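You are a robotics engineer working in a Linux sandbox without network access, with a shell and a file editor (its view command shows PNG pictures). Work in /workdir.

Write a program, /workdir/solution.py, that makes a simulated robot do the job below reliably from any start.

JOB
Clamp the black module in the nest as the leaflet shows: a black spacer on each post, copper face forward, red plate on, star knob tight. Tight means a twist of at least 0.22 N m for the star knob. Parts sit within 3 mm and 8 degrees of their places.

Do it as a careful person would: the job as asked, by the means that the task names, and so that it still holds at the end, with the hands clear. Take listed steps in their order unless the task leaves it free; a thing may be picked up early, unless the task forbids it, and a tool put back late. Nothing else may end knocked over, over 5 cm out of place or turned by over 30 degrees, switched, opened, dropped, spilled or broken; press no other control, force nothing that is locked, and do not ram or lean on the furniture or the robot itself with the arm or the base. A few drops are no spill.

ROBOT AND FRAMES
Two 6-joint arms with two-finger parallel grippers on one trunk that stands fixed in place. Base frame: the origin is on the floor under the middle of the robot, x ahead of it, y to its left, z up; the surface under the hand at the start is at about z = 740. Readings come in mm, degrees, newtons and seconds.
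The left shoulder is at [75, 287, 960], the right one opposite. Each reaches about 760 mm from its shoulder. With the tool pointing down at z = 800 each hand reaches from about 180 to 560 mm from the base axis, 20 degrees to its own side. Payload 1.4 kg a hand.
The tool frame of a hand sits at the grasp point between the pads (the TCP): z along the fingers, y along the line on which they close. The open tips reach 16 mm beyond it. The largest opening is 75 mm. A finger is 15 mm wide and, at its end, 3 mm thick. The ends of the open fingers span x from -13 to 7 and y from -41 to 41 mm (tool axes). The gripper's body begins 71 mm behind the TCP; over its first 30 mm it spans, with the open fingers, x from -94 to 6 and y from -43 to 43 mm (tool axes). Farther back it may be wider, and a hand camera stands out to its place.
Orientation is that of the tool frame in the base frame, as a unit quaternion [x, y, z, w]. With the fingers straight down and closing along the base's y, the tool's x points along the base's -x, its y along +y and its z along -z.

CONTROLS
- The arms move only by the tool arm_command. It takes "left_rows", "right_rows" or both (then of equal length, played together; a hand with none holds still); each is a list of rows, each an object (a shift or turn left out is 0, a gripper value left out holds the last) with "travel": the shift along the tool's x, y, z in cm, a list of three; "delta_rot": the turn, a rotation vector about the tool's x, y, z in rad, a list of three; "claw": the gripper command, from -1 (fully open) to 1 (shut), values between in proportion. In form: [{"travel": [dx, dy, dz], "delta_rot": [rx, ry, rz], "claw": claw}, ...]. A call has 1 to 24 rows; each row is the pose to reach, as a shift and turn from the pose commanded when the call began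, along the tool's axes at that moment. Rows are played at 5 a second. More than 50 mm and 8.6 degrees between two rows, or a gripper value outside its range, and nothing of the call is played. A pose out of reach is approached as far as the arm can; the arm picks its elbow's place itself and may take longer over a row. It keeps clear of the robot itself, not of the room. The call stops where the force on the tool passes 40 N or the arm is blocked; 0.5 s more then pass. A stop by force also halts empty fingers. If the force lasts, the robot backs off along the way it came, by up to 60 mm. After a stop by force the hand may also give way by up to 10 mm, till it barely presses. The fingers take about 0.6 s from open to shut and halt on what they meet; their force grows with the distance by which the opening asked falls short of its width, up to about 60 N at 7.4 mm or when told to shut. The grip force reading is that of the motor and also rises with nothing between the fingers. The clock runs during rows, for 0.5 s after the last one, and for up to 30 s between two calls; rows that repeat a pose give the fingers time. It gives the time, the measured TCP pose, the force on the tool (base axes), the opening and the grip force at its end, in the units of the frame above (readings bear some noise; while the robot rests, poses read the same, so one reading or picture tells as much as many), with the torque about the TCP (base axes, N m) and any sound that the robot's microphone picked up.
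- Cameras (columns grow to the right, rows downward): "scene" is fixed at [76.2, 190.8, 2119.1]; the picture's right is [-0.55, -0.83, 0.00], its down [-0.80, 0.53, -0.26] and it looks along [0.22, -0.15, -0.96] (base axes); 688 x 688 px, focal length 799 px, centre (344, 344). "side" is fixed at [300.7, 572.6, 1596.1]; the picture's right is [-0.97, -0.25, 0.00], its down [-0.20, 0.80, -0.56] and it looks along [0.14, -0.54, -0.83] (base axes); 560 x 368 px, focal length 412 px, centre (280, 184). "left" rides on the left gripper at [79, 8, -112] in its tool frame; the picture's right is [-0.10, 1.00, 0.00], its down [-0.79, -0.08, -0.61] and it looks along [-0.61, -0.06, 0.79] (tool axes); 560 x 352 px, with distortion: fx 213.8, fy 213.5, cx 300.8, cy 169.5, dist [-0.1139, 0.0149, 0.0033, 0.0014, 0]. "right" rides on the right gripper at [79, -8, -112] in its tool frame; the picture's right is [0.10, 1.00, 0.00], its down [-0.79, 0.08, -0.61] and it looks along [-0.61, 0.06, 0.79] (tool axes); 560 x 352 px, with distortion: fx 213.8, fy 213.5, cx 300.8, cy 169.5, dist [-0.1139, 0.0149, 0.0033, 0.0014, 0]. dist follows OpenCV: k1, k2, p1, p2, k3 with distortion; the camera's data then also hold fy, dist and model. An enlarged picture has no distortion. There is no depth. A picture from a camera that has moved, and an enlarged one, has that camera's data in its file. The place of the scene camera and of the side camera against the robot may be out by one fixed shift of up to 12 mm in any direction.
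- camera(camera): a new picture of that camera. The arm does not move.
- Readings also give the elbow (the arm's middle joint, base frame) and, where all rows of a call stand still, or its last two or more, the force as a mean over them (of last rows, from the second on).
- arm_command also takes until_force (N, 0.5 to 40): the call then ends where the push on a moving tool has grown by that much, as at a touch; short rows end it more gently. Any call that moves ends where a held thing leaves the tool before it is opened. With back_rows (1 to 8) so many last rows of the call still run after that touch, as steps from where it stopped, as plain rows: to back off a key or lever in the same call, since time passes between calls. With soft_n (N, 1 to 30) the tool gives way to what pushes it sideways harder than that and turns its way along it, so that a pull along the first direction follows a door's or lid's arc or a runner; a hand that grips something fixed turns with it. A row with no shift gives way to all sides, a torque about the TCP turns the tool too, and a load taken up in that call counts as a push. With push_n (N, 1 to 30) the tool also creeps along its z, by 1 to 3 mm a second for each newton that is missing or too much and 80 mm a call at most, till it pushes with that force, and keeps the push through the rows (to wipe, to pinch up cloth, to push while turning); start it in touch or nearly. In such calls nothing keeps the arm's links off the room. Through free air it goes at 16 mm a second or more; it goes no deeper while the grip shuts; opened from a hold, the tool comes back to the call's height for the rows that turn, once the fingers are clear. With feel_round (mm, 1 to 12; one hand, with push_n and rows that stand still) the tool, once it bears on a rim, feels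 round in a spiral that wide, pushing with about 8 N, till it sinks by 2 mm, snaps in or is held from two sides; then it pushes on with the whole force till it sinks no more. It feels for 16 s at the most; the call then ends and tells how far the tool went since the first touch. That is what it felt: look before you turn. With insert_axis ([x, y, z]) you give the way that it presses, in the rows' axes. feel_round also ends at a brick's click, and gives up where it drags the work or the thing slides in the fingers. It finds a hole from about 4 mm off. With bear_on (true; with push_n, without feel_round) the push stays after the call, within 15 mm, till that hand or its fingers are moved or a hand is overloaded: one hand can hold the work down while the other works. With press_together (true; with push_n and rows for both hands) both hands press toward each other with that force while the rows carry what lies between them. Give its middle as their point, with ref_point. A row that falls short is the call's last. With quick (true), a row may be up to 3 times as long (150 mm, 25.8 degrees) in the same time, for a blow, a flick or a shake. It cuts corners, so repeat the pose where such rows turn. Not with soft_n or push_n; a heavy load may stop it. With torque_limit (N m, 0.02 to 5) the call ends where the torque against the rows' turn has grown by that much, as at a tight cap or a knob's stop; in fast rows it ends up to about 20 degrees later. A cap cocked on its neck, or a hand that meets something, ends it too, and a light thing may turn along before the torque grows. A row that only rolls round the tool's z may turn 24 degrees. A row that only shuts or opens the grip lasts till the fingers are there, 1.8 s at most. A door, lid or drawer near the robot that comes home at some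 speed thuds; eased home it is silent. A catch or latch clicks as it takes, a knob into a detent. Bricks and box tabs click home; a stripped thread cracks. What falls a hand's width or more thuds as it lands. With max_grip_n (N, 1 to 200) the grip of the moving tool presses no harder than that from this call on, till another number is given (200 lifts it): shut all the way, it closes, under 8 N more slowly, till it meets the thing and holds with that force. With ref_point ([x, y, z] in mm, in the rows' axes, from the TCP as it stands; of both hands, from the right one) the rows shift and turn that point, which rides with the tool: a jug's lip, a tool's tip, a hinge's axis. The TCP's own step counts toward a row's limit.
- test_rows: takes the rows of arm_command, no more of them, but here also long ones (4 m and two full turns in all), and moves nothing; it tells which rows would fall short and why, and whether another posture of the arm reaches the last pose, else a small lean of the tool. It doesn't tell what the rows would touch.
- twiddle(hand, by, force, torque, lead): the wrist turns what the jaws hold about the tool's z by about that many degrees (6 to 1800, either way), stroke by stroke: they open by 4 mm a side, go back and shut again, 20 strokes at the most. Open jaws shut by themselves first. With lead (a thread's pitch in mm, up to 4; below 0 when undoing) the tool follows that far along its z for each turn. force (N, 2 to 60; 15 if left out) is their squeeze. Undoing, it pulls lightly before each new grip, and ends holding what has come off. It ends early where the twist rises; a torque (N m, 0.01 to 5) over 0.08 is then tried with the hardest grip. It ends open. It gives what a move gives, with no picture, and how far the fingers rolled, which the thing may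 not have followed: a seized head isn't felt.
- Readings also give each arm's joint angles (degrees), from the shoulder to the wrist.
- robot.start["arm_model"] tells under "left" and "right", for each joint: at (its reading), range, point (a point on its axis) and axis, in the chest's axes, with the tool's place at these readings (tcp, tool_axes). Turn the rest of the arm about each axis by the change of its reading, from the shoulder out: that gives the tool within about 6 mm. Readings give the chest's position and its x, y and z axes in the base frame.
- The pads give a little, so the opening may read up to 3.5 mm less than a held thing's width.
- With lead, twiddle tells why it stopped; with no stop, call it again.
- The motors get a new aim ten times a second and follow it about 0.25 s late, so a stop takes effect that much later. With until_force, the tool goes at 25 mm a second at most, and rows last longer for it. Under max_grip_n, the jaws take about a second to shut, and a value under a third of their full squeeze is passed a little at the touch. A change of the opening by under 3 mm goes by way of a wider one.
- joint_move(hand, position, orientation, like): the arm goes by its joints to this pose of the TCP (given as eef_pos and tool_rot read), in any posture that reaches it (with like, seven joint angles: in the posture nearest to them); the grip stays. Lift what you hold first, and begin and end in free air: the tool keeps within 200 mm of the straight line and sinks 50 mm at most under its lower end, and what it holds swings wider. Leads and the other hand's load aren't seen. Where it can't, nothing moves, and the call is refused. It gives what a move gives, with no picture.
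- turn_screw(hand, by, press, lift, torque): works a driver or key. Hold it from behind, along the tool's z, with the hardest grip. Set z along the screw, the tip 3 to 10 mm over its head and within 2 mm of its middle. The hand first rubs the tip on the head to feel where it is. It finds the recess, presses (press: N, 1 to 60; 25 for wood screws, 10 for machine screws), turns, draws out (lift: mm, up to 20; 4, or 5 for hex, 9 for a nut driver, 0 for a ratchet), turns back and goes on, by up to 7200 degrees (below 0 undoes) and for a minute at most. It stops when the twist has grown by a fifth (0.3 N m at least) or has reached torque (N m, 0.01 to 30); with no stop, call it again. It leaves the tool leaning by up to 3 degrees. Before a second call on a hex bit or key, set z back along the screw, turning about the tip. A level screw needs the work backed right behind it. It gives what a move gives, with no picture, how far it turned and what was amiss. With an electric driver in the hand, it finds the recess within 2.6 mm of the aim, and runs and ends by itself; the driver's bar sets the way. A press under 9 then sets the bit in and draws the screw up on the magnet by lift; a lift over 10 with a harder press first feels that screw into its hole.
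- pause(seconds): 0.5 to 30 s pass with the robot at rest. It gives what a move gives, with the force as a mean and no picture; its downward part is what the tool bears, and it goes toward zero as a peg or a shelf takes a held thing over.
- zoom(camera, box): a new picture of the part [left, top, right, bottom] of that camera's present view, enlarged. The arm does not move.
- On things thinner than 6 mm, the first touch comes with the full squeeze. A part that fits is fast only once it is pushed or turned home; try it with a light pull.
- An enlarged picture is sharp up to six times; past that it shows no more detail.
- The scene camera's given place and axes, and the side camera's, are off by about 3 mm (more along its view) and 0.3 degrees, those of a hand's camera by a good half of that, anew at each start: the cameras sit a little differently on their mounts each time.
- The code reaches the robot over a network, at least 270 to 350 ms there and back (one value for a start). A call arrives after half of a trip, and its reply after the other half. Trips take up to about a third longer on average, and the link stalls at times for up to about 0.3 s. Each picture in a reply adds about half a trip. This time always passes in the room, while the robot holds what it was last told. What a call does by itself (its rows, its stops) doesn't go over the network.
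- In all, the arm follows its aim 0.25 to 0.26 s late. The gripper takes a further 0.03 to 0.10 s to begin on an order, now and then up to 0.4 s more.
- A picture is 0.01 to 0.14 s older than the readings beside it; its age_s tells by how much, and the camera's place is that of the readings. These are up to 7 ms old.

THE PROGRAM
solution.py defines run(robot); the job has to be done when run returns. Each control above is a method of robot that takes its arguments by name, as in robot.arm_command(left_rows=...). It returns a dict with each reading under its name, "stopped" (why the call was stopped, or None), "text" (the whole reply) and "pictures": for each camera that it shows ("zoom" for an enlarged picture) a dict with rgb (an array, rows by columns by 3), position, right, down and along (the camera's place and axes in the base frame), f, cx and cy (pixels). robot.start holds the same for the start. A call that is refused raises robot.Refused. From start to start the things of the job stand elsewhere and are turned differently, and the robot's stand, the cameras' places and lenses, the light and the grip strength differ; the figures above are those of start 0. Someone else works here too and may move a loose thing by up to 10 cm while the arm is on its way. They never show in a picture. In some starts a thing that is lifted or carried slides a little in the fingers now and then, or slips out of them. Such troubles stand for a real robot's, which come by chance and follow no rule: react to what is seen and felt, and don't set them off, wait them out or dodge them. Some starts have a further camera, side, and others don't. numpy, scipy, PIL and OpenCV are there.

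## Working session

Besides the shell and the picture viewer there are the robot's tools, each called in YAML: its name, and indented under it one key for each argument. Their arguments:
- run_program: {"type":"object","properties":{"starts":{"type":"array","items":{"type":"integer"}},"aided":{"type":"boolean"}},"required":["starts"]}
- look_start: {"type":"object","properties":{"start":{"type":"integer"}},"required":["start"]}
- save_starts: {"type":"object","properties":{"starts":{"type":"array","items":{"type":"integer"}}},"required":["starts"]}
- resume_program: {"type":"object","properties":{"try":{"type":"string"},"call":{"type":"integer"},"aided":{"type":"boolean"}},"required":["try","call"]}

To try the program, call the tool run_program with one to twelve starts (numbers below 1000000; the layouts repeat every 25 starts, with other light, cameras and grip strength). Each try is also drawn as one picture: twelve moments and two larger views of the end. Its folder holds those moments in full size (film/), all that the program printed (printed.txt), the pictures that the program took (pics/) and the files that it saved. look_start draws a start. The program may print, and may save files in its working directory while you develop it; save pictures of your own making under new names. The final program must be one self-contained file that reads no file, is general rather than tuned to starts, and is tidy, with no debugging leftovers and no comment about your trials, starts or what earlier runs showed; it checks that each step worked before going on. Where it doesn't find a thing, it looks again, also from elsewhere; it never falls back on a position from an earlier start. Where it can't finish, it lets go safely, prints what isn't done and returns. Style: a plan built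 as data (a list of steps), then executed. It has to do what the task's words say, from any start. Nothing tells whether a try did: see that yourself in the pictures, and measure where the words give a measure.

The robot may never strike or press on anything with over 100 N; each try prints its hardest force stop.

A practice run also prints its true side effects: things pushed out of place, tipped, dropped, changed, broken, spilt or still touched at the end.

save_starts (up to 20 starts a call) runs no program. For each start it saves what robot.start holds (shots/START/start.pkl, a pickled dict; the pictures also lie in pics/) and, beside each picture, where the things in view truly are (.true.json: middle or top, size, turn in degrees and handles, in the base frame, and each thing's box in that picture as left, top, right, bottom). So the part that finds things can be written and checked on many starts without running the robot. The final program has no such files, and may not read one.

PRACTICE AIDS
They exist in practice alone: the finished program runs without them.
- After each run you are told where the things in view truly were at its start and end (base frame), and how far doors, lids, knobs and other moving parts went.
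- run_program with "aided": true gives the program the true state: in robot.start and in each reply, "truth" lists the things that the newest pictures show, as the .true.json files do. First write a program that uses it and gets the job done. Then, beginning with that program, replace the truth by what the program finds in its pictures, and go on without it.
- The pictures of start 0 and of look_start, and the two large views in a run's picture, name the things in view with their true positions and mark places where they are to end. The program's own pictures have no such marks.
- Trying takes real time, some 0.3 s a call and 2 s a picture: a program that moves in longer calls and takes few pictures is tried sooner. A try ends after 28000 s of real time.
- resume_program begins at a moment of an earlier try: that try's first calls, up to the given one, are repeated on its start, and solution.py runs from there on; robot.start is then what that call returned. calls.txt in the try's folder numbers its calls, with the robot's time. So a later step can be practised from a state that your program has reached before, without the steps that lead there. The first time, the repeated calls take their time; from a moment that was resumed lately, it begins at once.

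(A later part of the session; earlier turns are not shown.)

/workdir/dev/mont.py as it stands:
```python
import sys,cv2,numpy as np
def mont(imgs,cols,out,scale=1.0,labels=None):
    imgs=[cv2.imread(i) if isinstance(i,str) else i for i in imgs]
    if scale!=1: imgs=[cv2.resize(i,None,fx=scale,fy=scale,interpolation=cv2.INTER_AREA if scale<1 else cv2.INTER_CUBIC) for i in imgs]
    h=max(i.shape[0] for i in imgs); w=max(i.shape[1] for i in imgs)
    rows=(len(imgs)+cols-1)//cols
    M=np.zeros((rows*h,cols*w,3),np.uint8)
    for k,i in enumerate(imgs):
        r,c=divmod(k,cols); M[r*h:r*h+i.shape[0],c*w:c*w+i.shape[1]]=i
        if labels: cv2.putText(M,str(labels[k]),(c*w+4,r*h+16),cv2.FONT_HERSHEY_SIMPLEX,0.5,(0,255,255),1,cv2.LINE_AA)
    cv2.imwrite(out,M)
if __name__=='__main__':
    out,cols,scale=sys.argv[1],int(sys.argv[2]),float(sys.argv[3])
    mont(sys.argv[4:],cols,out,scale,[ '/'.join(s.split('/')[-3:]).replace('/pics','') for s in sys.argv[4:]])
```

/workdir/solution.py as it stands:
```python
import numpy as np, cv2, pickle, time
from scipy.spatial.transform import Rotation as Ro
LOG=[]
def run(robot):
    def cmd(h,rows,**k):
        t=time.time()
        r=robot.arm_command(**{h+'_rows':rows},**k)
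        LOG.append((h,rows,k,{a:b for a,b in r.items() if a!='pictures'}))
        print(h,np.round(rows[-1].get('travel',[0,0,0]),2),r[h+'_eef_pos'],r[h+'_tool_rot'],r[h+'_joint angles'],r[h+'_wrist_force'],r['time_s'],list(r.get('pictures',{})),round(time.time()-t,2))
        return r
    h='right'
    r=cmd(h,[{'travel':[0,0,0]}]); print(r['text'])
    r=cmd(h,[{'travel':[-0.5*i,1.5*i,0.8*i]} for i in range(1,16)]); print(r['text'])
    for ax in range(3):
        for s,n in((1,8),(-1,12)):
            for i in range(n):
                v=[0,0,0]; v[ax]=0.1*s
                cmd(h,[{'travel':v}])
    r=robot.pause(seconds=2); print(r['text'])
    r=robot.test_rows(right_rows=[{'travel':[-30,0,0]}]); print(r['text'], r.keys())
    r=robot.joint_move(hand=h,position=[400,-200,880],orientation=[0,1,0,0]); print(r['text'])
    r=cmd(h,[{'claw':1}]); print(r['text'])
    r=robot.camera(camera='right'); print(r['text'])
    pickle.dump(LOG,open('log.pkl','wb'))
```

View /workdir/runs/002_start5/pics/008_zoom.png

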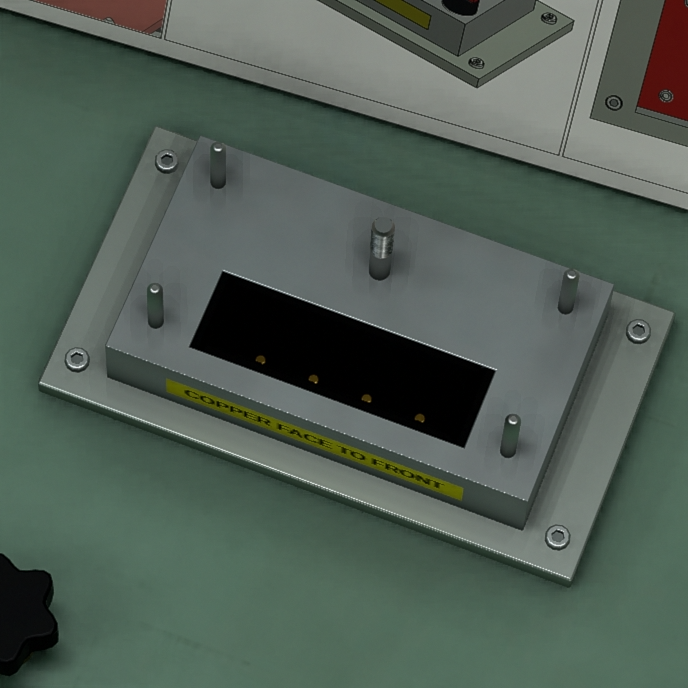

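```bash
cd /workdir; cat > dev/cam.py <<'E'
import json,cv2,numpy as np
np.set_printoptions(suppress=True,precision=2,linewidth=160)
def load(path):
    p=json.load(open(path.replace('.png','.json')))
    for k in('position','right','down','along'): p[k]=np.array(p[k],float)
    p['rgb']=cv2.imread(path)[:,:,::-1].copy()
    return p
def back(p,uv,z):
    d=p['along']+p['right']*(uv[0]-p['cx'])/p['f']+p['down']*(uv[1]-p['cy'])/p['f']
    return p['position']+d*(z-p['position'][2])/d[2]
def height(p,uv0,uv1,z0):
    X=back(p,uv0,z0)
    zs=np.arange(z0-80,z0+80,.1); e=[np.linalg.norm(back(p,uv1,z)[:2]-X[:2]) for z in zs]
    return zs[np.argmin(e)]-z0
E
python3 - <<'E'
import sys; sys.path.insert(0,'dev')
from cam import *
p=load('runs/002_start5/pics/008_zoom.png')
print('base h',height(p,(571,586),(572,579),740),'block h',height(p,(525,529),(527,500),746),'post',height(p,(510,452),(512,420),770),height(p,(156,321),(155,290),770),'stud',height(p,(379,271),(383,229),770))
B=np.array([back(p,u,746) for u in[(39,384),(572,579),(674,313),(157,127)]]); c=B.mean(0)
ex=(B[1]-B[0]+B[2]-B[3]); ex/=np.linalg.norm(ex); ey=np.cross([0,0,1],ex); print(c,np.degrees(np.arctan2(ex[1],ex[0])))
def loc(us,z): return np.array([[(back(p,u,z)-c)@ex,(back(p,u,z)-c)@ey] for u in us]).round(1).tolist()
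print('base',loc([(39,384),(572,579),(674,313),(157,127)],746))
print('screws',loc([(77,358),(558,537),(638,330),(166,159)],748))
z=772
print('block',loc([(107,346),(527,500),(613,285),(201,137)],z))
print('pocket',loc([(190,346),(465,447),(496,370),(223,271)],z))
print('posts',loc([(156,321),(510,452),(567,307),(218,181)],z),'stud',loc([(379,271)],z))
p=load('runs/002_start5/pics/012_zoom.png')
H=np.array([back(p,u,746) for u in[(46,494),(584,498),(562,271),(33,268)]]); c=H.mean(0)
ex=(H[1]-H[0]+H[2]-H[3]); ex/=np.linalg.norm(ex); ey=np.cross([0,0,1],ex);print(c,np.degrees(np.arctan2(ex[1],ex[0])))
print('holes',loc([(46,494),(584,498),(562,271),(33,268),(301,312),(281,312),(321,312),(30,494),(62,494)],746),'corner',loc([(611,231),(642,541)],746),'rib',loc([(198,381),(443,383),(445,422),(201,421)],761))
E
```

```text
base h 7.0000000000197815 block h 27.300000000024397 post 28.50000000002467 26.400000000024193 stud 34.8000000000261
[543.18 -65.05 746.  ] -89.86755493694528
base [[-99.9, -54.6], [99.9, -54.0], [99.4, 54.0], [-99.4, 54.6]]
screws [[-90.9, -41.2], [90.2, -42.0], [89.9, 42.2], [-91.1, 42.9]]
block [[-78.1, -42.3], [77.3, -42.3], [77.6, 44.5], [-78.0, 44.9]]
pocket [[-51.2, -31.6], [50.8, -31.9], [50.7, -0.9], [-51.2, -0.8]]
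posts [[-65.8, -27.2], [65.8, -27.9], [65.5, 30.6], [-65.9, 31.0]] stud [[-0.4, 19.3]]
[ 509.41 -323.    746.  ] -68.61632628761336
holes [[-64.8, -28.9], [65.0, -29.0], [64.8, 29.0], [-65.1, 28.9], [-0.0, 18.0], [-4.9, 17.9], [4.9, 18.0], [-68.7, -29.0], [-61.0, -28.9]] corner [[77.8, 39.6], [78.1, -39.7]] rib [[-29.0, -5.0], [30.0, -5.1], [29.7, -15.0], [-28.9, -15.1]]
```

```bash
cd /workdir; cat > /tmp/a.py <<'E'
import sys,pickle,json,glob; sys.path.insert(0,'dev')
from cam import *
from mont import mont
ims=[]
for s in range(15):
    d=pickle.load(open(f'shots/{s}/start.pkl','rb'))
    p=d['pictures']['scene']
    S=2.5
    xs=np.arange(850,150,-S); ys=np.arange(620,-620,-S)
    X,Y=np.meshgrid(xs,ys,indexing='ij'); P=np.stack([X,Y,X*0+745],-1)-p['position']
    w=P@p['along']; u=p['cx']+p['f']*(P@p['right'])/w; v=p['cy']+p['f']*(P@p['down'])/w
    im=cv2.remap(p['rgb'][:,:,::-1].copy(),u.astype(np.float32)-.5,v.astype(np.float32)-.5,cv2.INTER_LINEAR)
    for x in range(200,850,100): cv2.line(im,(0,int((850-x)/S)),(12,int((850-x)/S)),(0,255,255),1); cv2.putText(im,str(x),(12,int((850-x)/S)+4),0,.3,(0,255,255))
    for y in range(-600,620,100): cv2.line(im,(int((620-y)/S),270),(int((620-y)/S),280),(0,255,255),1)
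    for yb in(300,-300): cv2.circle(im,(int((620-yb)/S),int((850-60)/S)),int(524/S),(255,255,0),1)
    ims.append(im)
    for f in glob.glob(f'shots/{s}/pics/*.true.json'):
        for t in json.load(open(f))['things']:
            if 'leaflet' in t['name'] and 'nest' in t['name']: L=t
print(L)
mont(ims,3,'/tmp/m.png',1.0,list(range(15)))
E
python3 /tmp/a.py
```

```text
{'name': 'nest leaflet', 'centre': [626.0, 37.0, 873.0], 'size': [420.0, 193.0, 265.0], 'yaw': -92.0, 'tilt': 0, 'foot_top_z': [740.0, 1005.0], 'box': [153, 181, 360, 337]}
```

View /tmp/m.png

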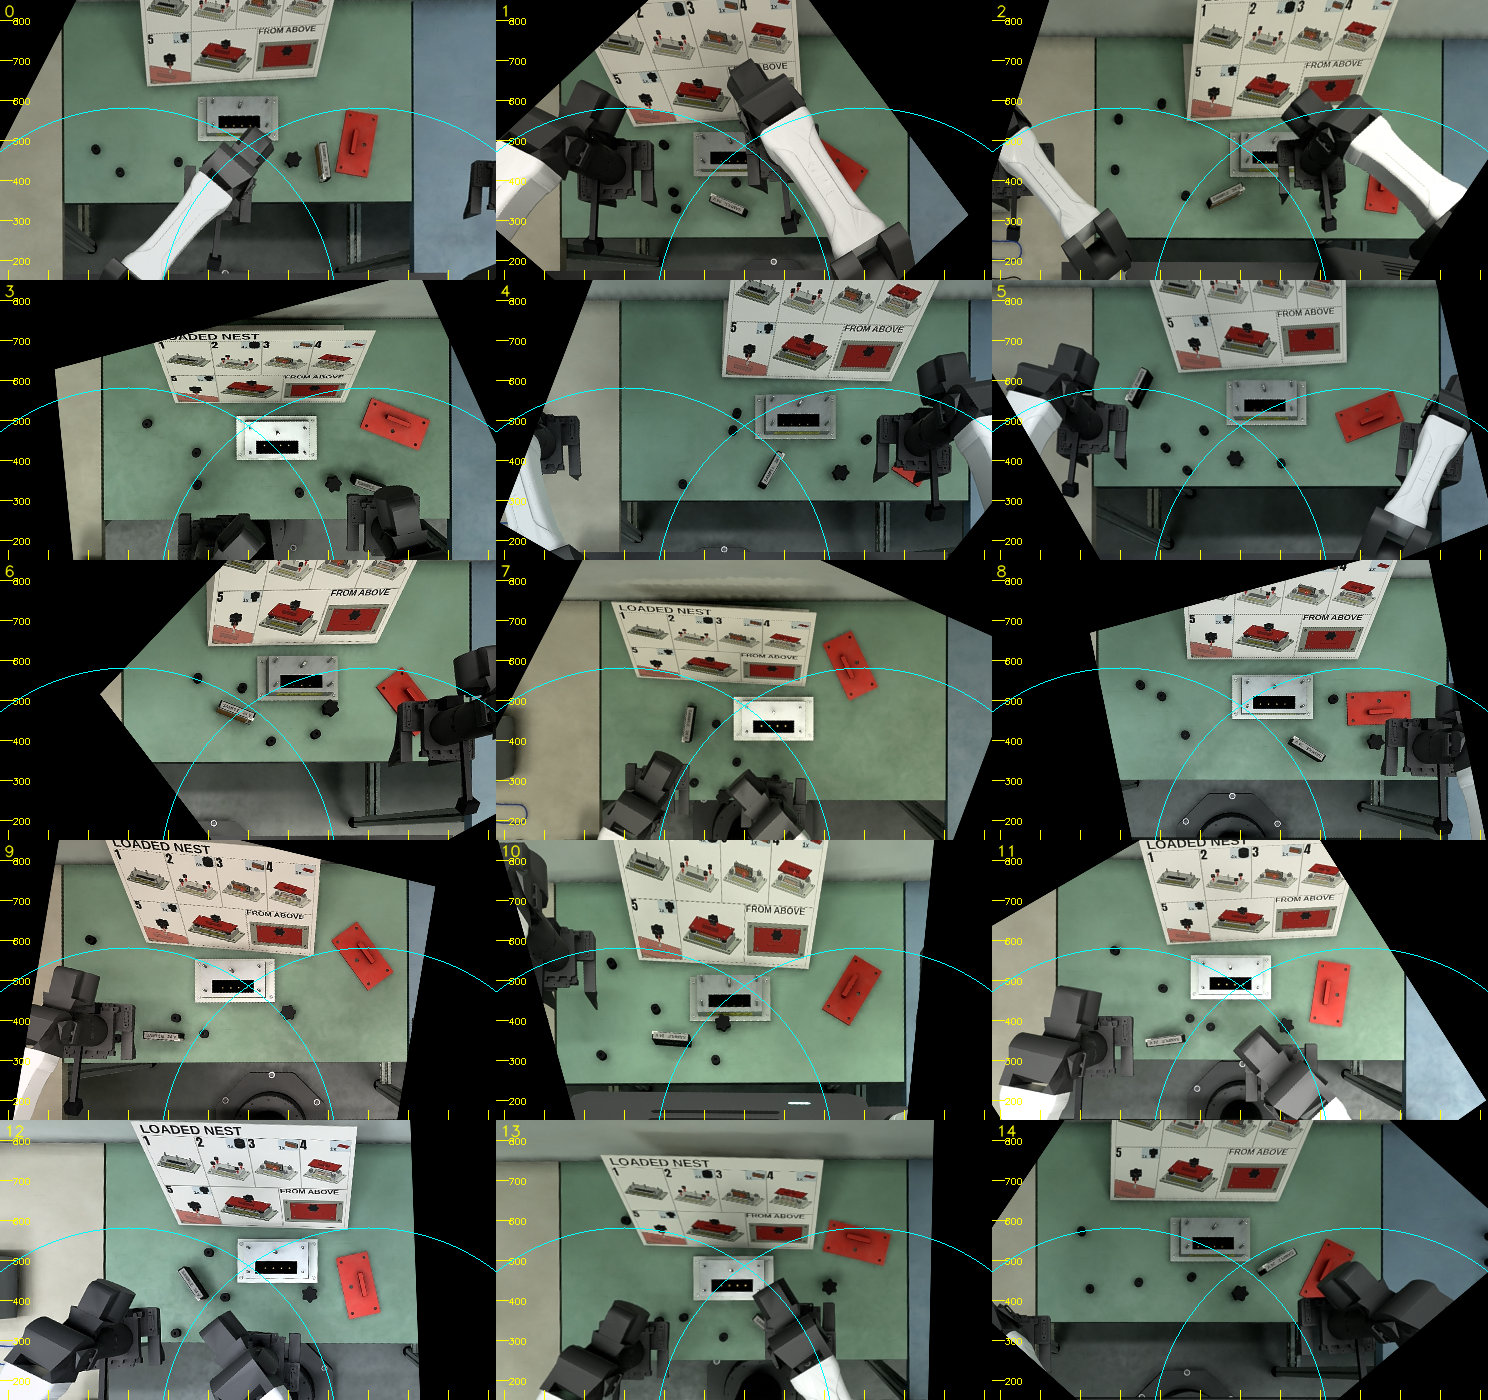

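```bash
cd /workdir; cat > dev/base0.py <<'E'
import numpy as np, cv2, pickle, time
from scipy.spatial.transform import Rotation as Ro
np.set_printoptions(suppress=True,precision=2,linewidth=160)
def rot(v): return cv2.Rodrigues(np.asarray(v,float))[0]
def rotvec(R): return Ro.from_matrix(R).as_rotvec()
def pose(R=None,t=(0,0,0)):
    T=np.eye(4); T[:3,:3]=np.eye(3) if R is None else R; T[:3,3]=t; return T
def inv(T): return pose(T[:3,:3].T,-T[:3,:3].T@T[:3,3])
DOWN=np.diag([-1.,1,-1])
def aim(p,yaw,tilt):
    return pose(rot([0,0,np.radians(yaw)])@rot([0,-np.radians(tilt),0])@DOWN,p)
J=[0,1,3,4,5,6]
class Chain:
    def __init__(s,m,chest):
        s.axis=np.array([m['axis'][i] for i in J],float); s.axis/=np.linalg.norm(s.axis,axis=1)[:,None]
        s.point=np.array([m['point'][i] for i in J],float)+chest
        s.at=np.radians([m['at'][i] for i in J]); s.range=np.radians([m['range'][i] for i in J])
        u,_,v=np.linalg.svd(np.array(m['tool_axes']).T)
        s.tool=pose(u@v,np.array(m['tcp'])+chest)
    def fk(s,q,jac=False):
        R=np.eye(3); t=np.zeros(3); A=[];P=[]
        for a,p,d in zip(s.axis,s.point,q-s.at):
            A.append(R@a);P.append(R@p+t)
            Ri=rot(a*d); t=t+R@(p-Ri@p); R=R@Ri
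        T=pose(R,t)@s.tool
        if not jac: return T
        A=np.array(A);P=np.array(P)
        return T,np.vstack([np.cross(A,T[:3,3]-P).T,A.T])
    def ik(s,T,q,n=40):
        q=q.copy(); W=np.array([1,1,1,200,200,200.])
        for _ in range(n):
            F,Jc=s.fk(q,True); e=np.r_[T[:3,3]-F[:3,3],rotvec(T[:3,:3]@F[:3,:3].T)]*W
            if np.abs(e).max()<1e-3: return q
            Jw=Jc*W[:,None]; d=np.linalg.solve(Jw.T@Jw+np.eye(6)*4,Jw.T@e); d*=min(1,.4/np.abs(d).max())
            q=np.clip(q+d,s.range[:,0],s.range[:,1])
        return q if np.abs(e).max()<.05 else None
class Arm:
    def __init__(s,robot,h):
        s.robot=robot; s.h=h; s.ch=Chain(robot.start['arm_model'][h],np.array(robot.start['chest position']))
        s.read(robot.start); s.cmd=s.T.copy(); s.qc=s.ch.ik(s.cmd,s.q); s.log=[]
    def read(s,r):
        s.r={k:v for k,v in r.items() if k!='pictures'}
        s.T=pose(Ro.from_quat(r[s.h+'_tool_rot']).as_matrix(),r[s.h+'_eef_pos']); s.q=np.radians(r[s.h+'_joint angles'])[J]
    def play(s,Ts,claw=None,**k):
        for i in range(0,len(Ts),24):
            rows=[]
            for T in Ts[i:i+24]:
                D=inv(s.cmd)@T
                rows.append({'travel':list(map(float,D[:3,3]/10)),'delta_rot':list(map(float,rotvec(D[:3,:3])))})
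                if claw is not None: rows[-1]['claw']=claw
            r=s.robot.arm_command(**{s.h+'_rows':rows},**k); s.cmd=T.copy(); s.read(r)
            q=s.ch.ik(T,s.qc); s.qc=q if q is not None else s.q
            s.log.append(dict(cmd=T,qc=s.qc,r=s.r,n=len(rows)))
            if r['stopped']: print('stopped',r['stopped']); break
        return r
    def joints(s,q,step=30,**k):
        qs=[s.qc+(q-s.qc)*a for a in np.linspace(0,1,21)]; Ts=[s.ch.fk(x) for x in qs]
        m=max(max(np.linalg.norm(a[:3,3]-b[:3,3])/step,np.degrees(np.linalg.norm(rotvec(a[:3,:3].T@b[:3,:3])))/7) for a,b in zip(Ts,Ts[1:]))
        n=max(1,int(np.ceil(m*20)))
        return s.play([s.ch.fk(s.qc+(q-s.qc)*a) for a in np.linspace(0,1,n+1)[1:]],**k)
    def goto(s,T,**k):
        q=s.ch.ik(T,s.qc)
        if q is None: print('no ik'); return None
        return s.joints(q,**k)
    def line(s,T,step=30,**k):
        D=inv(s.cmd)@T; rv=rotvec(D[:3,:3]); n=max(1,int(np.ceil(max(np.linalg.norm(D[:3,3])/step,np.degrees(np.linalg.norm(rv))/7))))
        return s.play([s.cmd@pose(rot(rv*a),D[:3,3]*a) for a in np.linspace(0,1,n+1)[1:]],**k)
    def sync(s,T):
        r=s.robot.joint_move(hand=s.h,position=list(map(float,T[:3,3])),orientation=list(map(float,Ro.from_matrix(T[:3,:3]).as_quat())))
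        s.read(r); s.cmd=T.copy(); s.qc=s.ch.ik(T,s.q)
def proj(p,X):
    d=np.array(X,float)-p['position']
    return np.array([p['cx']+p['f']*d@p['right']/(d@p['along']), p['cy']+p['f']*d@p['down']/(d@p['along'])])
E
cat dev/base0.py > solution.py; cat >> solution.py <<'E'
def run(robot):
    A={h:Arm(robot,h) for h in('left','right')}
    N=np.array([457,-62,773.]); shots=[]
    for h,sg in(('left',1),('right',-1)):
        A[h].sync(aim([300,sg*380,950],0,0))
    rng=np.random.default_rng(0)
    for h,sg in(('right',-1),('left',1)):
        a=A[h]; b=np.degrees(np.arctan2(N[1]-sg*300,N[0]-60))
        for dy,tilt,off in[(0,10,(0,0,90)),(0,30,(0,0,90)),(45,10,(0,0,90)),(90,0,(0,-sg*-20,90)),(90,20,(0,0,90)),(-45,10,(0,0,90)),(-90,0,(0,sg*20,90)),(-90,20,(0,0,90)),(0,10,(0,0,90)),(0,20,(-60,sg*60,100)),(0,0,(-40,sg*40,140)),(20,20,(-20,0,170)),(0,10,(0,0,90))]:
            T=aim(N+off+np.array([-40,sg*30,0]),b+dy,tilt)
            if a.goto(T) is None: continue
            C=a.T@pose(np.array([[-0.1*sg,1,0],[-.79,-.08*sg,-.61],[-.61,-.06*sg,.79]]).T,[79,8*sg,-112])
            x=(inv(C)@np.r_[N,1])[:3]; c=np.array([300,170])+214*x[:2]/x[2]
            w=140; hh=88
            c=np.clip(c,[w,hh],[560-w,352-hh])
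            r=robot.zoom(camera=h,box=[int(c[0]-w),int(c[1]-hh),int(c[0]+w),int(c[1]+hh)])
            shots.append(dict(h=h,r=a.r,p=r['pictures']['zoom'],cmd=a.cmd,qc=a.qc))
        a.goto(aim([330,sg*130,880],-sg*30,20))
        for cam in('side','scene'):
            P=robot.start['pictures'][cam]; c=proj(P,a.T[:3,3]+[0,0,70]); w=P['f']*150/np.linalg.norm(a.T[:3,3]-P['position']); k=560/368 if cam=='side' else 1
            try: robot.zoom(camera=cam,box=[int(c[0]-w*k),int(c[1]-w),int(c[0]+w*k),int(c[1]+w)])
            except Exception as e: print(e)
        a.goto(aim([300,sg*380,950],0,0))
    # friction
    a=A['right']; a.goto(aim([470,-150,870],15,20)); q0=a.qc.copy(); n0=len(a.log)
    for k in range(36):
        a.play([a.ch.fk(q0+np.radians(rng.normal(size=6)*[.5,.8,1,1,1,1]))]*1)
    n1=len(a.log)
    for mode in range(4):
        for k in range(5):
            a.joints(q0+np.radians(rng.normal(size=6)*2))
            amp=np.radians([.4,.7,.9,1.,.9,.9])*np.array([1,1,1,1,1,1])*(1.6 if mode==3 else 1)
            seq={0:[1,-.9,.8,-.7,.6,-.5,.4,-.3,.2,-.1,0],1:[1,1,-.8,-.8,.6,.6,-.45,-.45,.3,.3,-.15,-.15,0],2:[0,0],3:[1,-.9,.8,-.7,.6,-.5,.4,-.3,.2,-.1,0]}[mode]
            a.play([a.ch.fk(q0+amp*x) for x in seq])
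            print(mode,a.T[:3,3]-a.cmd[:3,3],np.degrees(a.q-q0))
    pickle.dump(dict(shots=shots,log=a.log,n0=n0,n1=n1,start={k:v for k,v in robot.start.items() if k!='pictures'}),open('log.pkl','wb'))
E
```

```text
(no output)
```

run_program:
  starts: [3]

```text
start 3: the program crashed; ended at 136 s after 105 calls; force stops 0; side effects: none; picture: runs/004_start3/film.png
truly, at the start (base frame, mm): sample module middle [339.0, -299.0, 761.0], turned -109.0 degrees; clamp plate middle [486.0, -367.0, 750.0], turned 69.0 degrees; nest spacer middle [317.0, -129.0, 748.0], turned -82.0 degrees; nest spacer middle [417.0, 126.0, 748.0], turned 121.0 degrees; nest spacer middle [489.0, 247.0, 748.0], turned 35.0 degrees; nest spacer middle [338.0, 124.0, 748.0], turned 149.0 degrees; star knob middle [344.0, -209.0, 757.0], turned -21.0 degrees; nest leaflet middle [636.0, -32.0, 873.0], turned -90.0 degrees
truly, at the end (base frame, mm): sample module middle [339.0, -299.0, 761.0], turned -109.0 degrees; clamp plate middle [486.0, -367.0, 750.0], turned 69.0 degrees; nest spacer middle [317.0, -129.0, 748.0], turned -82.0 degrees; nest spacer middle [417.0, 126.0, 748.0], turned 121.0 degrees; nest spacer middle [489.0, 247.0, 748.0], turned 35.0 degrees; nest spacer middle [338.0, 124.0, 748.0], turned 149.0 degrees; star knob middle [344.0, -209.0, 757.0], turned -21.0 degrees; nest leaflet middle [636.0, -32.0, 873.0], turned -90.0 degrees; electronic load middle [383.0, 670.0, 799.0], turned -90.0 degrees
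0 [0.6 0.8 0.6] [ 0.03  0.03 -0.17  0.05  0.    0.24]
0 [ 0.1 -0.1 -2.6] [-0.07  0.33  0.03 -0.15  0.    0.24]
Traceback (most recent call last):
  File "solution.py", line 107, in run
    a.play([a.ch.fk(q0+amp*x) for x in seq])
    ~~~~~~^^^^^^^^^^^^^^^^^^^^^^^^^^^^^^^^^^
  File "solution.py", line 51, in play
    r=s.robot.arm_command(**{s.h+'_rows':rows},**k); s.cmd=T.copy(); s.read(r)
Refused: row 1 steps farther than a row can; nothing moved
```

```bash
cd /workdir; python3 - <<'E'
s=open('dev/base0.py').read()
s=s.replace("""    def play(s,Ts,claw=None,**k):
""","""    def play(s,Ts,claw=None,**k):
        out=[]; last=s.cmd
        for T in Ts:
            D=inv(last)@T; rv=rotvec(D[:3,:3]); n=max(1,int(np.ceil(max(np.linalg.norm(D[:3,3])/45,np.degrees(np.linalg.norm(rv))/8))))
            out+=[last@pose(rot(rv*a),D[:3,3]*a) for a in np.linspace(0,1,n+1)[1:]]; last=T
        Ts=out
""")
open('dev/base0.py','w').write(s)
t=open('solution.py').read(); t=t[t.index('def run(robot)'):]
t=t.replace("amp=np.radians([.4,.7,.9,1.,.9,.9])*np.array([1,1,1,1,1,1])","amp=np.radians([.4,.7,.9,1.,.9,.9])*np.array([1,1,-1,1,1,1])")
open('solution.py','w').write(s+t)
E
python3 dev/mont.py /tmp/m.png 3 0.9 $(ls runs/004_start3/pics/*zoom.png | head -15)
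```

```text
(no output)
```

run_program:
  starts: [3]

```text
start 3: the program ran to its end; ended at 203 s after 139 calls; force stops 0; side effects: none; picture: runs/005_start3/film.png
truly, at the start (base frame, mm): sample module middle [339.0, -299.0, 761.0], turned -109.0 degrees; clamp plate middle [486.0, -367.0, 750.0], turned 69.0 degrees; nest spacer middle [317.0, -129.0, 748.0], turned -82.0 degrees; nest spacer middle [417.0, 126.0, 748.0], turned 121.0 degrees; nest spacer middle [489.0, 247.0, 748.0], turned 35.0 degrees; nest spacer middle [338.0, 124.0, 748.0], turned 149.0 degrees; star knob middle [344.0, -209.0, 757.0], turned -21.0 degrees; nest leaflet middle [636.0, -32.0, 873.0], turned -90.0 degrees
truly, at the end (base frame, mm): sample module middle [339.0, -299.0, 761.0], turned -109.0 degrees; clamp plate middle [486.0, -367.0, 750.0], turned 69.0 degrees; nest spacer middle [317.0, -129.0, 748.0], turned -82.0 degrees; nest spacer middle [417.0, 126.0, 748.0], turned 121.0 degrees; nest spacer middle [489.0, 247.0, 748.0], turned 35.0 degrees; nest spacer middle [338.0, 124.0, 748.0], turned 149.0 degrees; star knob middle [344.0, -209.0, 757.0], turned -21.0 degrees; nest leaflet middle [636.0, -32.0, 873.0], turned -90.0 degrees; electronic load middle [383.0, 670.0, 799.0], turned -90.0 degrees
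0 [0.6 1.  3.7] [ 0.13 -0.47 -0.07  0.05 -0.1  -0.16]
0 [-0.2 -0.4 -3.6] [-0.07  0.63 -0.17  0.15  0.    0.14]
0 [ 1.7 -0.1  4. ] [ 0.03 -0.47 -0.07 -0.05  0.1   0.14]
0 [1.3 0.2 3.9] [ 0.03 -0.47 -0.07 -0.05  0.    0.04]
0 [-1.6  0.4  0.9] [ 0.13 -0.47  0.43 -0.05  0.    0.14]
1 [-0.2  0.1 -1.5] [ 0.03  0.03  0.23 -0.25 -0.1   0.04]
1 [-1.6 -0.3 -0.1] [ 0.03 -0.27  0.43 -0.05  0.    0.04]
1 [-1.4  0.2 -2.7] [ 0.13  0.23  0.23 -0.05  0.1   0.04]
1 [-1.5 -0.1 -3.7] [ 0.03  0.43  0.03  0.15 -0.1   0.04]
1 [-0.6  0.6 -2.7] [ 0.13  0.43 -0.17  0.05  0.    0.04]
2 [1.8 0.7 2.9] [ 0.03 -0.27 -0.17 -0.15  0.2  -0.16]
2 [1.5 1.3 3.6] [ 0.03 -0.37 -0.17 -0.05 -0.2  -0.16]
2 [ 3.5 -1.4 -2.8] [-0.17  0.63 -0.27 -0.55  0.4   0.34]
2 [ 1.1  0.1 -3.3] [-0.17  0.63 -0.27 -0.05 -0.2   0.44]
2 [-3.   0.5 -7.4] [ 0.33  0.63  0.53 -0.35  0.4   0.24]
3 [-0.8  0.1  0.5] [ 0.03 -0.27  0.13  0.05  0.1   0.04]
3 [-0.4  0.5  1.7] [ 0.13 -0.37  0.23 -0.05  0.1   0.04]
3 [-1.1 -0.1 -2.8] [ 0.03  0.33  0.13 -0.05  0.    0.14]
3 [-0.2  1.4 -2.4] [ 0.13  0.23  0.13 -0.25  0.   -0.06]
3 [-0.3  0.3  2.1] [ 0.13 -0.47  0.23 -0.05  0.2   0.04]
```

View /tmp/m.png

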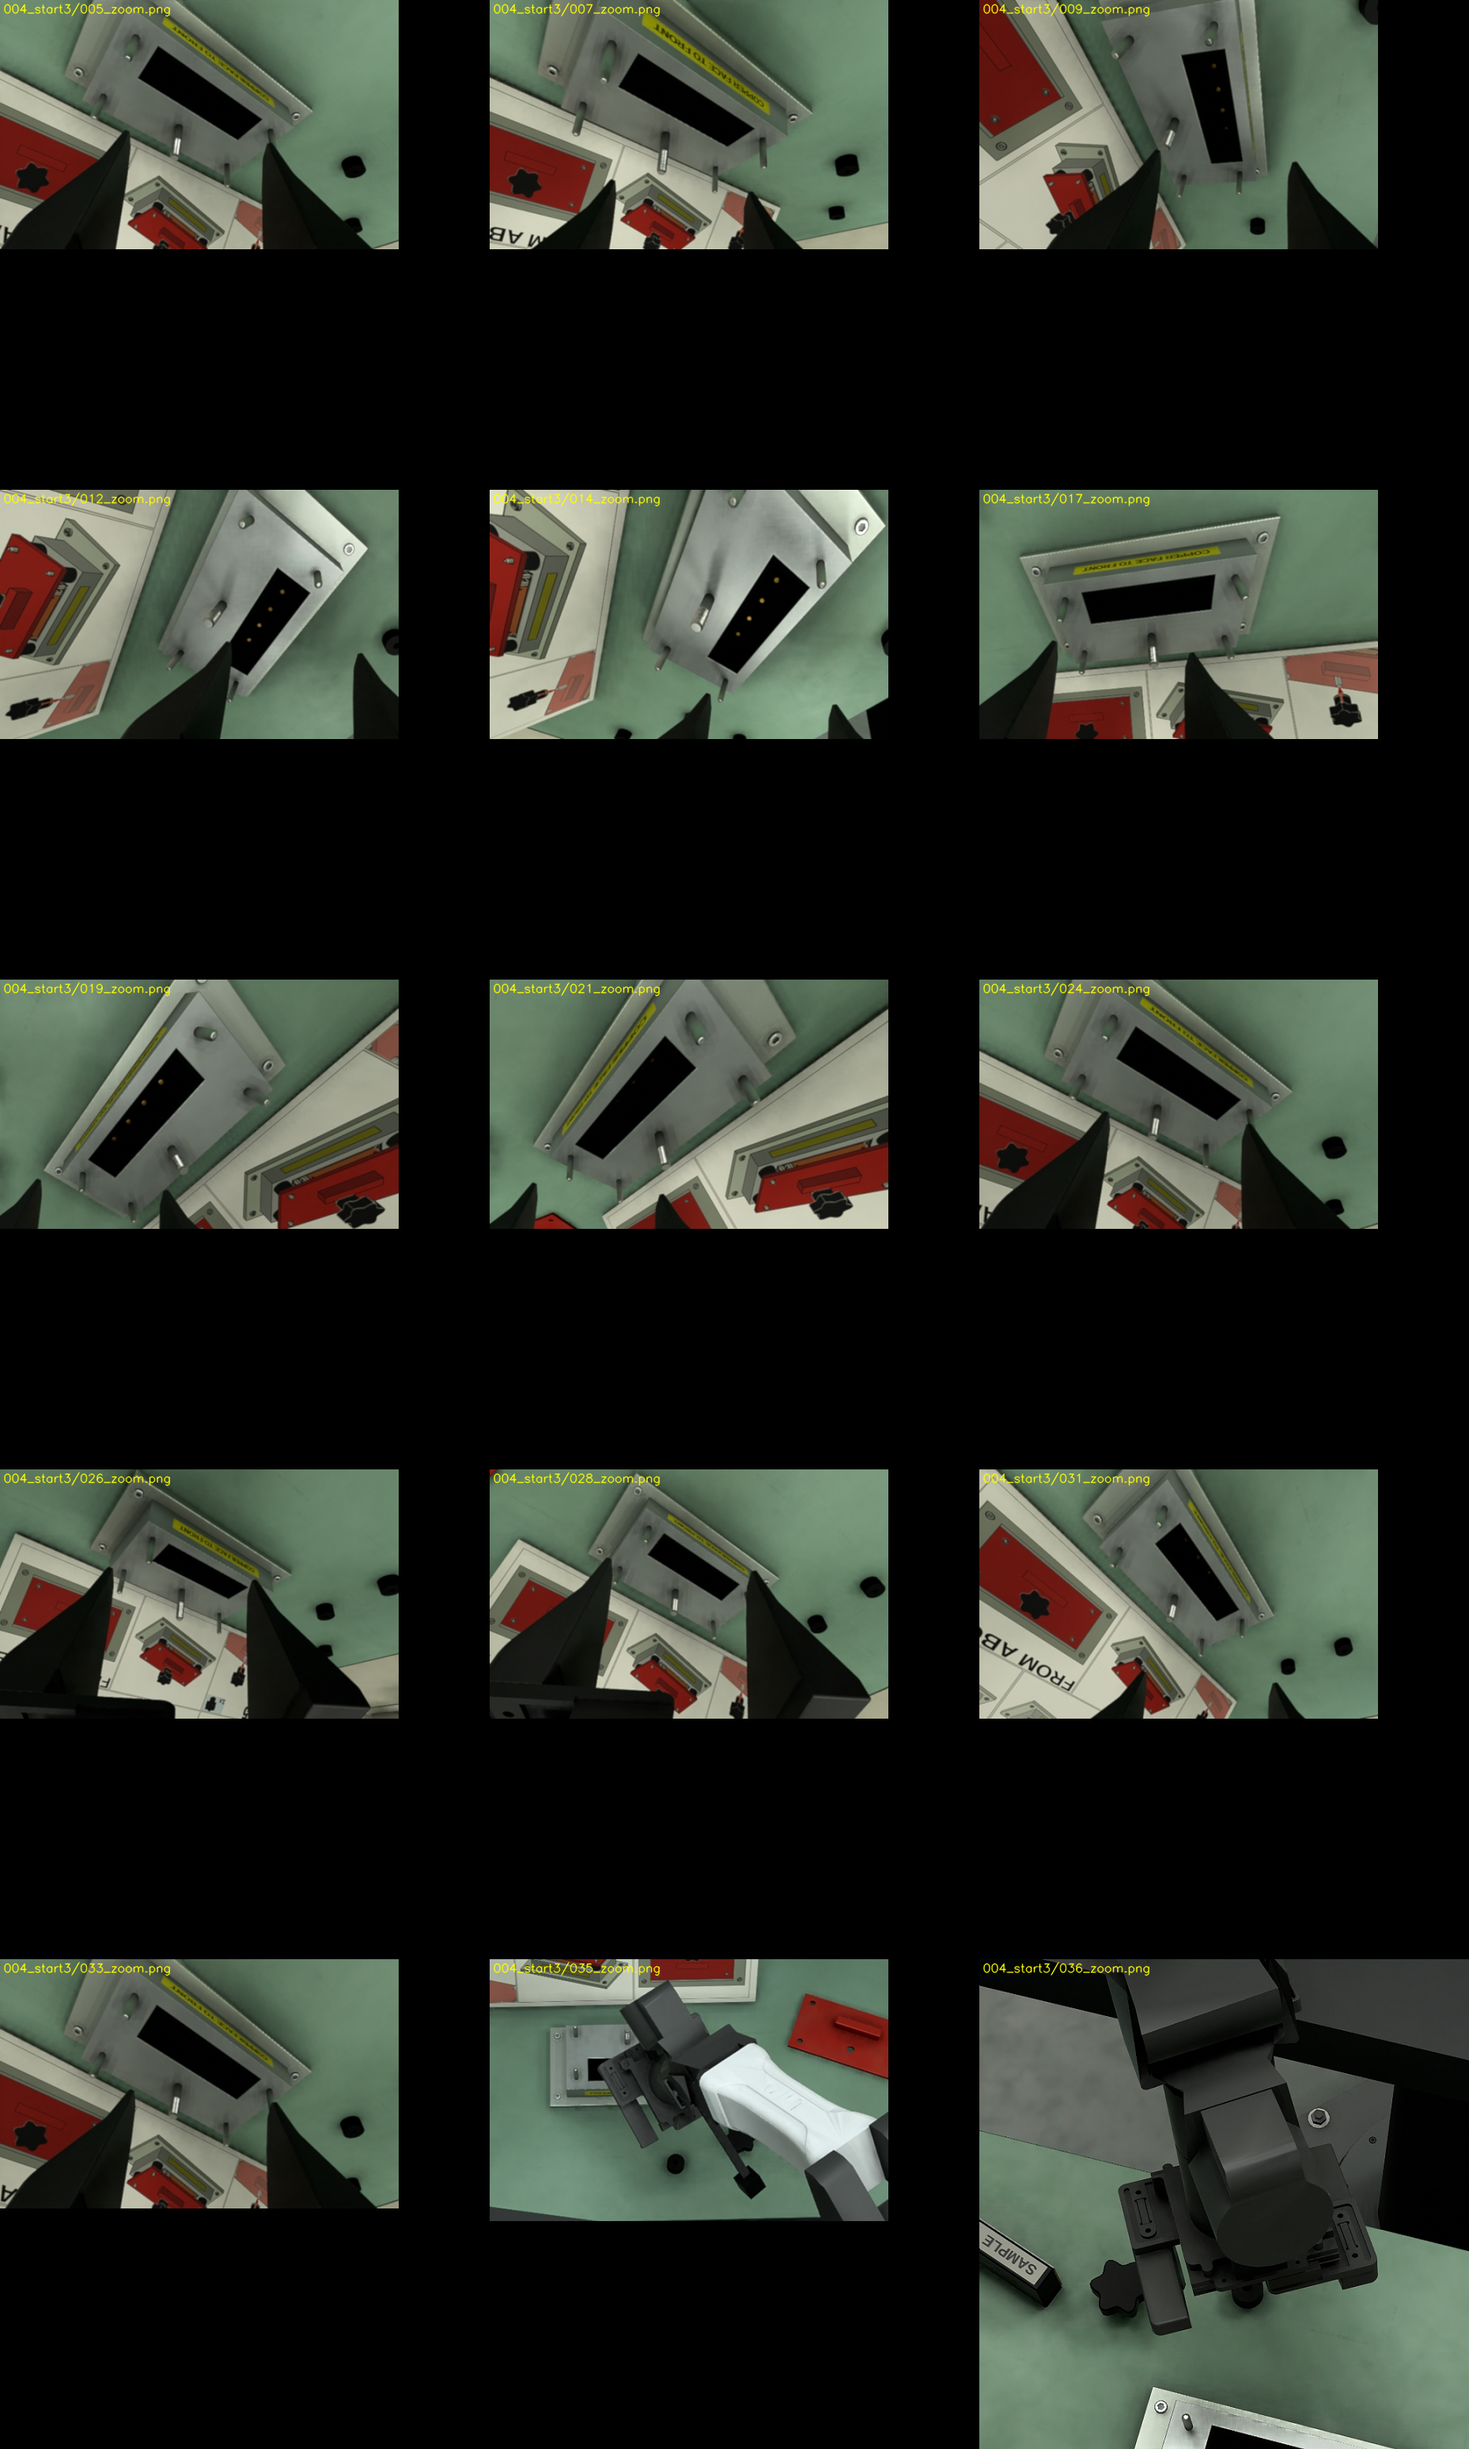

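```bash
cd /workdir; cat dev/base0.py > solution.py; cat >> solution.py <<'E'
def run(robot):
    A={h:Arm(robot,h) for h in('left','right')}; shots=[]
    for h,sg in(('left',1),('right',-1)):
        A[h].sync(aim([300,sg*380,950],0,0))
    L,R=A['left'],A['right']
    def shot(h,X,w):
        a=A[h]; sg=1 if h=='left' else -1
        C=a.T@pose(np.array([[-0.1*sg,1,0],[-.79,-.08*sg,-.61],[-.61,-.06*sg,.79]]).T,[79,8*sg,-112])
        x=(inv(C)@np.r_[X,1])[:3]; c=np.array([300,170])+214*x[:2]/x[2]; hh=w*352/560
        c=np.clip(c,[w,hh],[560-w,352-hh])
        r=robot.zoom(camera=h,box=[int(c[0]-w),int(c[1]-hh),int(c[0]+w),int(c[1]+hh)])
        shots.append(dict(h=h,r={k:v for k,v in r.items() if k!='pictures'},rl=L.r,rr=R.r,p=r['pictures']['zoom']))
    L.goto(aim([400,90,880],-80,50))
    for yaw in(10,55,100,-35,-80):
        R.goto(aim([420,-110,830],yaw,0))
        shot('left',R.T[:3,3]+[0,0,75],210)
        if yaw in(10,100,-80): shot('left',R.T[:3,3]+[0,0,15],70)
    R.goto(aim([420,-250,830],0,0))
    R.goto(aim([400,-30,850],60,0)) if False else None
    L.goto(aim([400,300,800+40],0,-5))
    for claw in(-1,0,0.4,0.7,1):
        L.play([L.cmd]*5,claw=claw); print(claw,L.r['left_finger_gap'],L.r['left_gripper_force'])
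        shot('left',L.T[:3,3]+[0,0,15],140)
        shot('left',L.T[:3,3]+[0,0,0],70 if claw<0 else 47)
    pickle.dump(dict(shots=shots,start={k:v for k,v in robot.start.items() if k!='pictures'}),open('log.pkl','wb'))
E
python3 - <<'E'
import pickle,sys; sys.path.insert(0,'dev')
from base0 import *
D=pickle.load(open('runs/005_start3/log.pkl','rb')); ch=Chain(D['start']['arm_model']['right'],np.array(D['start']['chest position']))
def qmeas(r,h='right'):
    q=np.radians(r[h+'_joint angles'])[J]; F,Jc=ch.fk(q,True)
    e=np.r_[np.array(r[h+'_eef_pos'])-F[:3,3],rotvec(Ro.from_quat(r[h+'_tool_rot']).as_matrix()@F[:3,:3].T)]
    W=np.r_[[1/.08]*3,[1/np.radians(.04)]*3]; A=np.vstack([Jc*W[:,None],np.eye(6)/np.radians(.03)])
    return q+np.linalg.lstsq(A,np.r_[e*W,np.zeros(6)],rcond=None)[0]
L=D['log'][D['n0']-1:D['n1']]
Q=np.degrees([qmeas(l['r']) for l in L]); C=np.degrees([l['qc'] for l in L])
for j in range(6):
    pre=(C[1:,j]-Q[:-1,j]); post=(C[1:,j]-Q[1:,j]); o=np.argsort(pre)
    print('J',j,' '.join(f'{a:.1f}:{b:.2f}' for a,b in zip(pre[o],post[o])))
E
```

```text
J 0 -1.5:-0.22 -1.3:-0.23 -1.1:-0.23 -1.0:-0.22 -0.9:-0.28 -0.9:-0.34 -0.8:-0.24 -0.6:-0.19 -0.4:-0.25 -0.4:-0.16 -0.3:-0.14 -0.3:-0.16 -0.2:-0.07 -0.2:-0.16 -0.2:-0.21 -0.1:0.14 -0.0:0.20 -0.0:0.09 0.2:0.06 0.3:0.03 0.3:0.15 0.3:0.17 0.3:0.21 0.4:0.13 0.4:0.18 0.4:0.03 0.6:0.26 0.6:0.33 0.6:0.21 0.8:0.42 0.8:0.34 1.0:0.11 1.1:0.27 1.1:0.24 1.1:0.20 1.3:0.21
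J 1 -1.4:-0.89 -1.3:-1.04 -1.3:-0.98 -1.3:-0.97 -0.9:-0.77 -0.8:-0.76 -0.7:-0.62 -0.7:-0.61 -0.6:-0.56 -0.6:-0.52 -0.5:-0.56 -0.4:-0.41 -0.4:-0.34 -0.3:-0.23 -0.3:-0.37 -0.3:-0.34 -0.2:-0.31 -0.1:-0.05 -0.1:-0.01 0.1:0.06 0.2:0.10 0.3:0.19 0.4:0.32 0.4:0.41 0.5:0.43 0.7:0.44 0.7:0.46 0.7:0.54 0.7:0.66 0.9:0.69 0.9:0.74 1.0:0.87 1.0:0.69 1.3:0.55 1.3:0.85 1.6:0.83
J 2 -2.5:-0.42 -1.7:-0.70 -1.5:-0.28 -1.4:-0.42 -1.4:-0.64 -1.3:-0.92 -1.2:-0.44 -1.2:-0.55 -1.0:-0.63 -0.9:-0.51 -0.8:-0.71 -0.7:-0.62 -0.5:-0.39 -0.4:-0.27 -0.3:-0.31 -0.3:-0.29 -0.0:0.04 -0.0:-0.04 0.0:-0.07 0.1:0.09 0.1:0.06 0.1:0.12 0.2:0.18 0.2:0.10 0.3:0.35 0.4:0.32 0.4:0.50 0.5:0.33 0.6:0.32 0.9:0.28 1.3:0.48 1.3:0.16 1.5:0.70 1.7:0.83 1.9:0.68 3.0:0.88
J 3 -2.2:-0.48 -2.2:-0.80 -1.6:-0.80 -1.6:-0.58 -1.6:-0.47 -1.5:-0.68 -1.4:-0.44 -1.4:-0.59 -1.3:0.03 -1.2:-0.55 -1.1:-0.46 -1.1:-0.49 -0.9:-0.44 -0.8:-0.35 -0.8:-0.22 -0.6:-0.47 -0.5:-0.21 -0.3:-0.11 -0.3:-0.11 -0.3:-0.13 -0.1:-0.35 0.1:0.14 0.2:0.21 0.8:0.41 0.9:0.09 1.0:0.56 1.2:0.16 1.3:0.75 1.4:0.61 1.5:0.55 1.9:0.12 1.9:0.82 1.9:0.13 2.0:0.49 2.0:0.72 2.3:0.48
J 4 -2.7:-0.52 -1.5:-0.23 -1.3:-0.50 -1.2:-0.21 -1.1:-0.14 -1.1:-0.48 -1.0:-0.43 -0.8:-0.16 -0.8:-0.32 -0.7:-0.14 -0.6:-0.27 -0.5:-0.36 -0.2:-0.14 -0.2:-0.11 -0.1:-0.19 -0.1:-0.01 -0.0:-0.01 0.0:-0.05 0.0:-0.04 0.0:-0.07 0.1:0.13 0.2:0.21 0.3:0.08 0.4:0.19 0.5:0.33 0.6:0.18 0.6:0.33 0.6:0.41 0.6:0.12 0.8:0.12 1.0:0.33 1.1:0.30 1.1:0.16 1.3:0.33 2.2:0.67 2.3:0.31
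J 5 -2.2:-0.42 -1.8:-0.20 -1.7:-0.28 -1.6:-0.39 -1.5:-0.06 -0.9:-0.39 -0.8:-0.33 -0.8:-0.10 -0.5:-0.39 -0.5:-0.35 -0.4:-0.25 -0.3:-0.07 -0.3:-0.26 -0.2:-0.10 -0.1:-0.12 -0.0:-0.02 0.0:-0.00 0.1:0.01 0.1:0.14 0.4:0.22 0.4:0.14 0.5:0.30 0.6:0.34 0.7:0.35 0.7:0.47 0.8:0.29 0.8:0.37 0.8:0.43 0.9:0.32 1.0:0.17 1.0:0.35 1.2:0.51 1.3:0.36 1.5:0.35 1.8:0.39 2.6:0.56
```

run_program:
  starts: [5]

```text
start 5: the program ran to its end; ended at 51 s after 33 calls; force stops 0; side effects: none; picture: runs/006_start5/film.png
truly, at the start (base frame, mm): sample module middle [583.0, 237.0, 761.0], turned 154.0 degrees; clamp plate middle [520.0, -330.0, 750.0], turned -69.0 degrees; nest spacer middle [441.0, 177.0, 748.0], turned 136.0 degrees; nest spacer middle [384.0, 123.0, 748.0], turned 5.0 degrees; nest spacer middle [484.0, 82.0, 748.0], turned 44.0 degrees; nest spacer middle [402.0, -110.0, 748.0], turned -117.0 degrees; star knob middle [408.0, 1.0, 757.0], turned 89.0 degrees
truly, at the end (base frame, mm): sample module middle [583.0, 237.0, 761.0], turned 154.0 degrees; clamp plate middle [520.0, -330.0, 750.0], turned -69.0 degrees; nest spacer middle [441.0, 177.0, 748.0], turned 136.0 degrees; nest spacer middle [384.0, 123.0, 748.0], turned 5.0 degrees; nest spacer middle [484.0, 82.0, 748.0], turned 44.0 degrees; nest spacer middle [402.0, -110.0, 748.0], turned -117.0 degrees; star knob middle [408.0, 1.0, 757.0], turned 89.0 degrees; nest leaflet middle [739.0, -58.0, 873.0], turned -86.0 degrees; electronic load middle [483.0, 670.0, 799.0], turned -90.0 degrees
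-1 75.0 0.0
0 37.8 0.0
0.4 22.7 0.1
0.7 10.9 0.0
1 0.0 43.9
```

```bash
cd /workdir; python3 - <<'E'
import sys,glob,cv2,numpy as np; sys.path.insert(0,'dev')
from mont import mont
f=sorted(glob.glob('runs/006_start5/pics/*zoom.png'))
g=lambda p:(255*(cv2.imread(p)/255.)**.6).astype(np.uint8)
mont([g(p) for p in f[:8]+f[8:10]+[f[13],f[17]]],3,'/tmp/m.png',1.0,[p[-12:] for p in f[:10]+[f[13],f[17]]])
E
```

```text
(no output)
```

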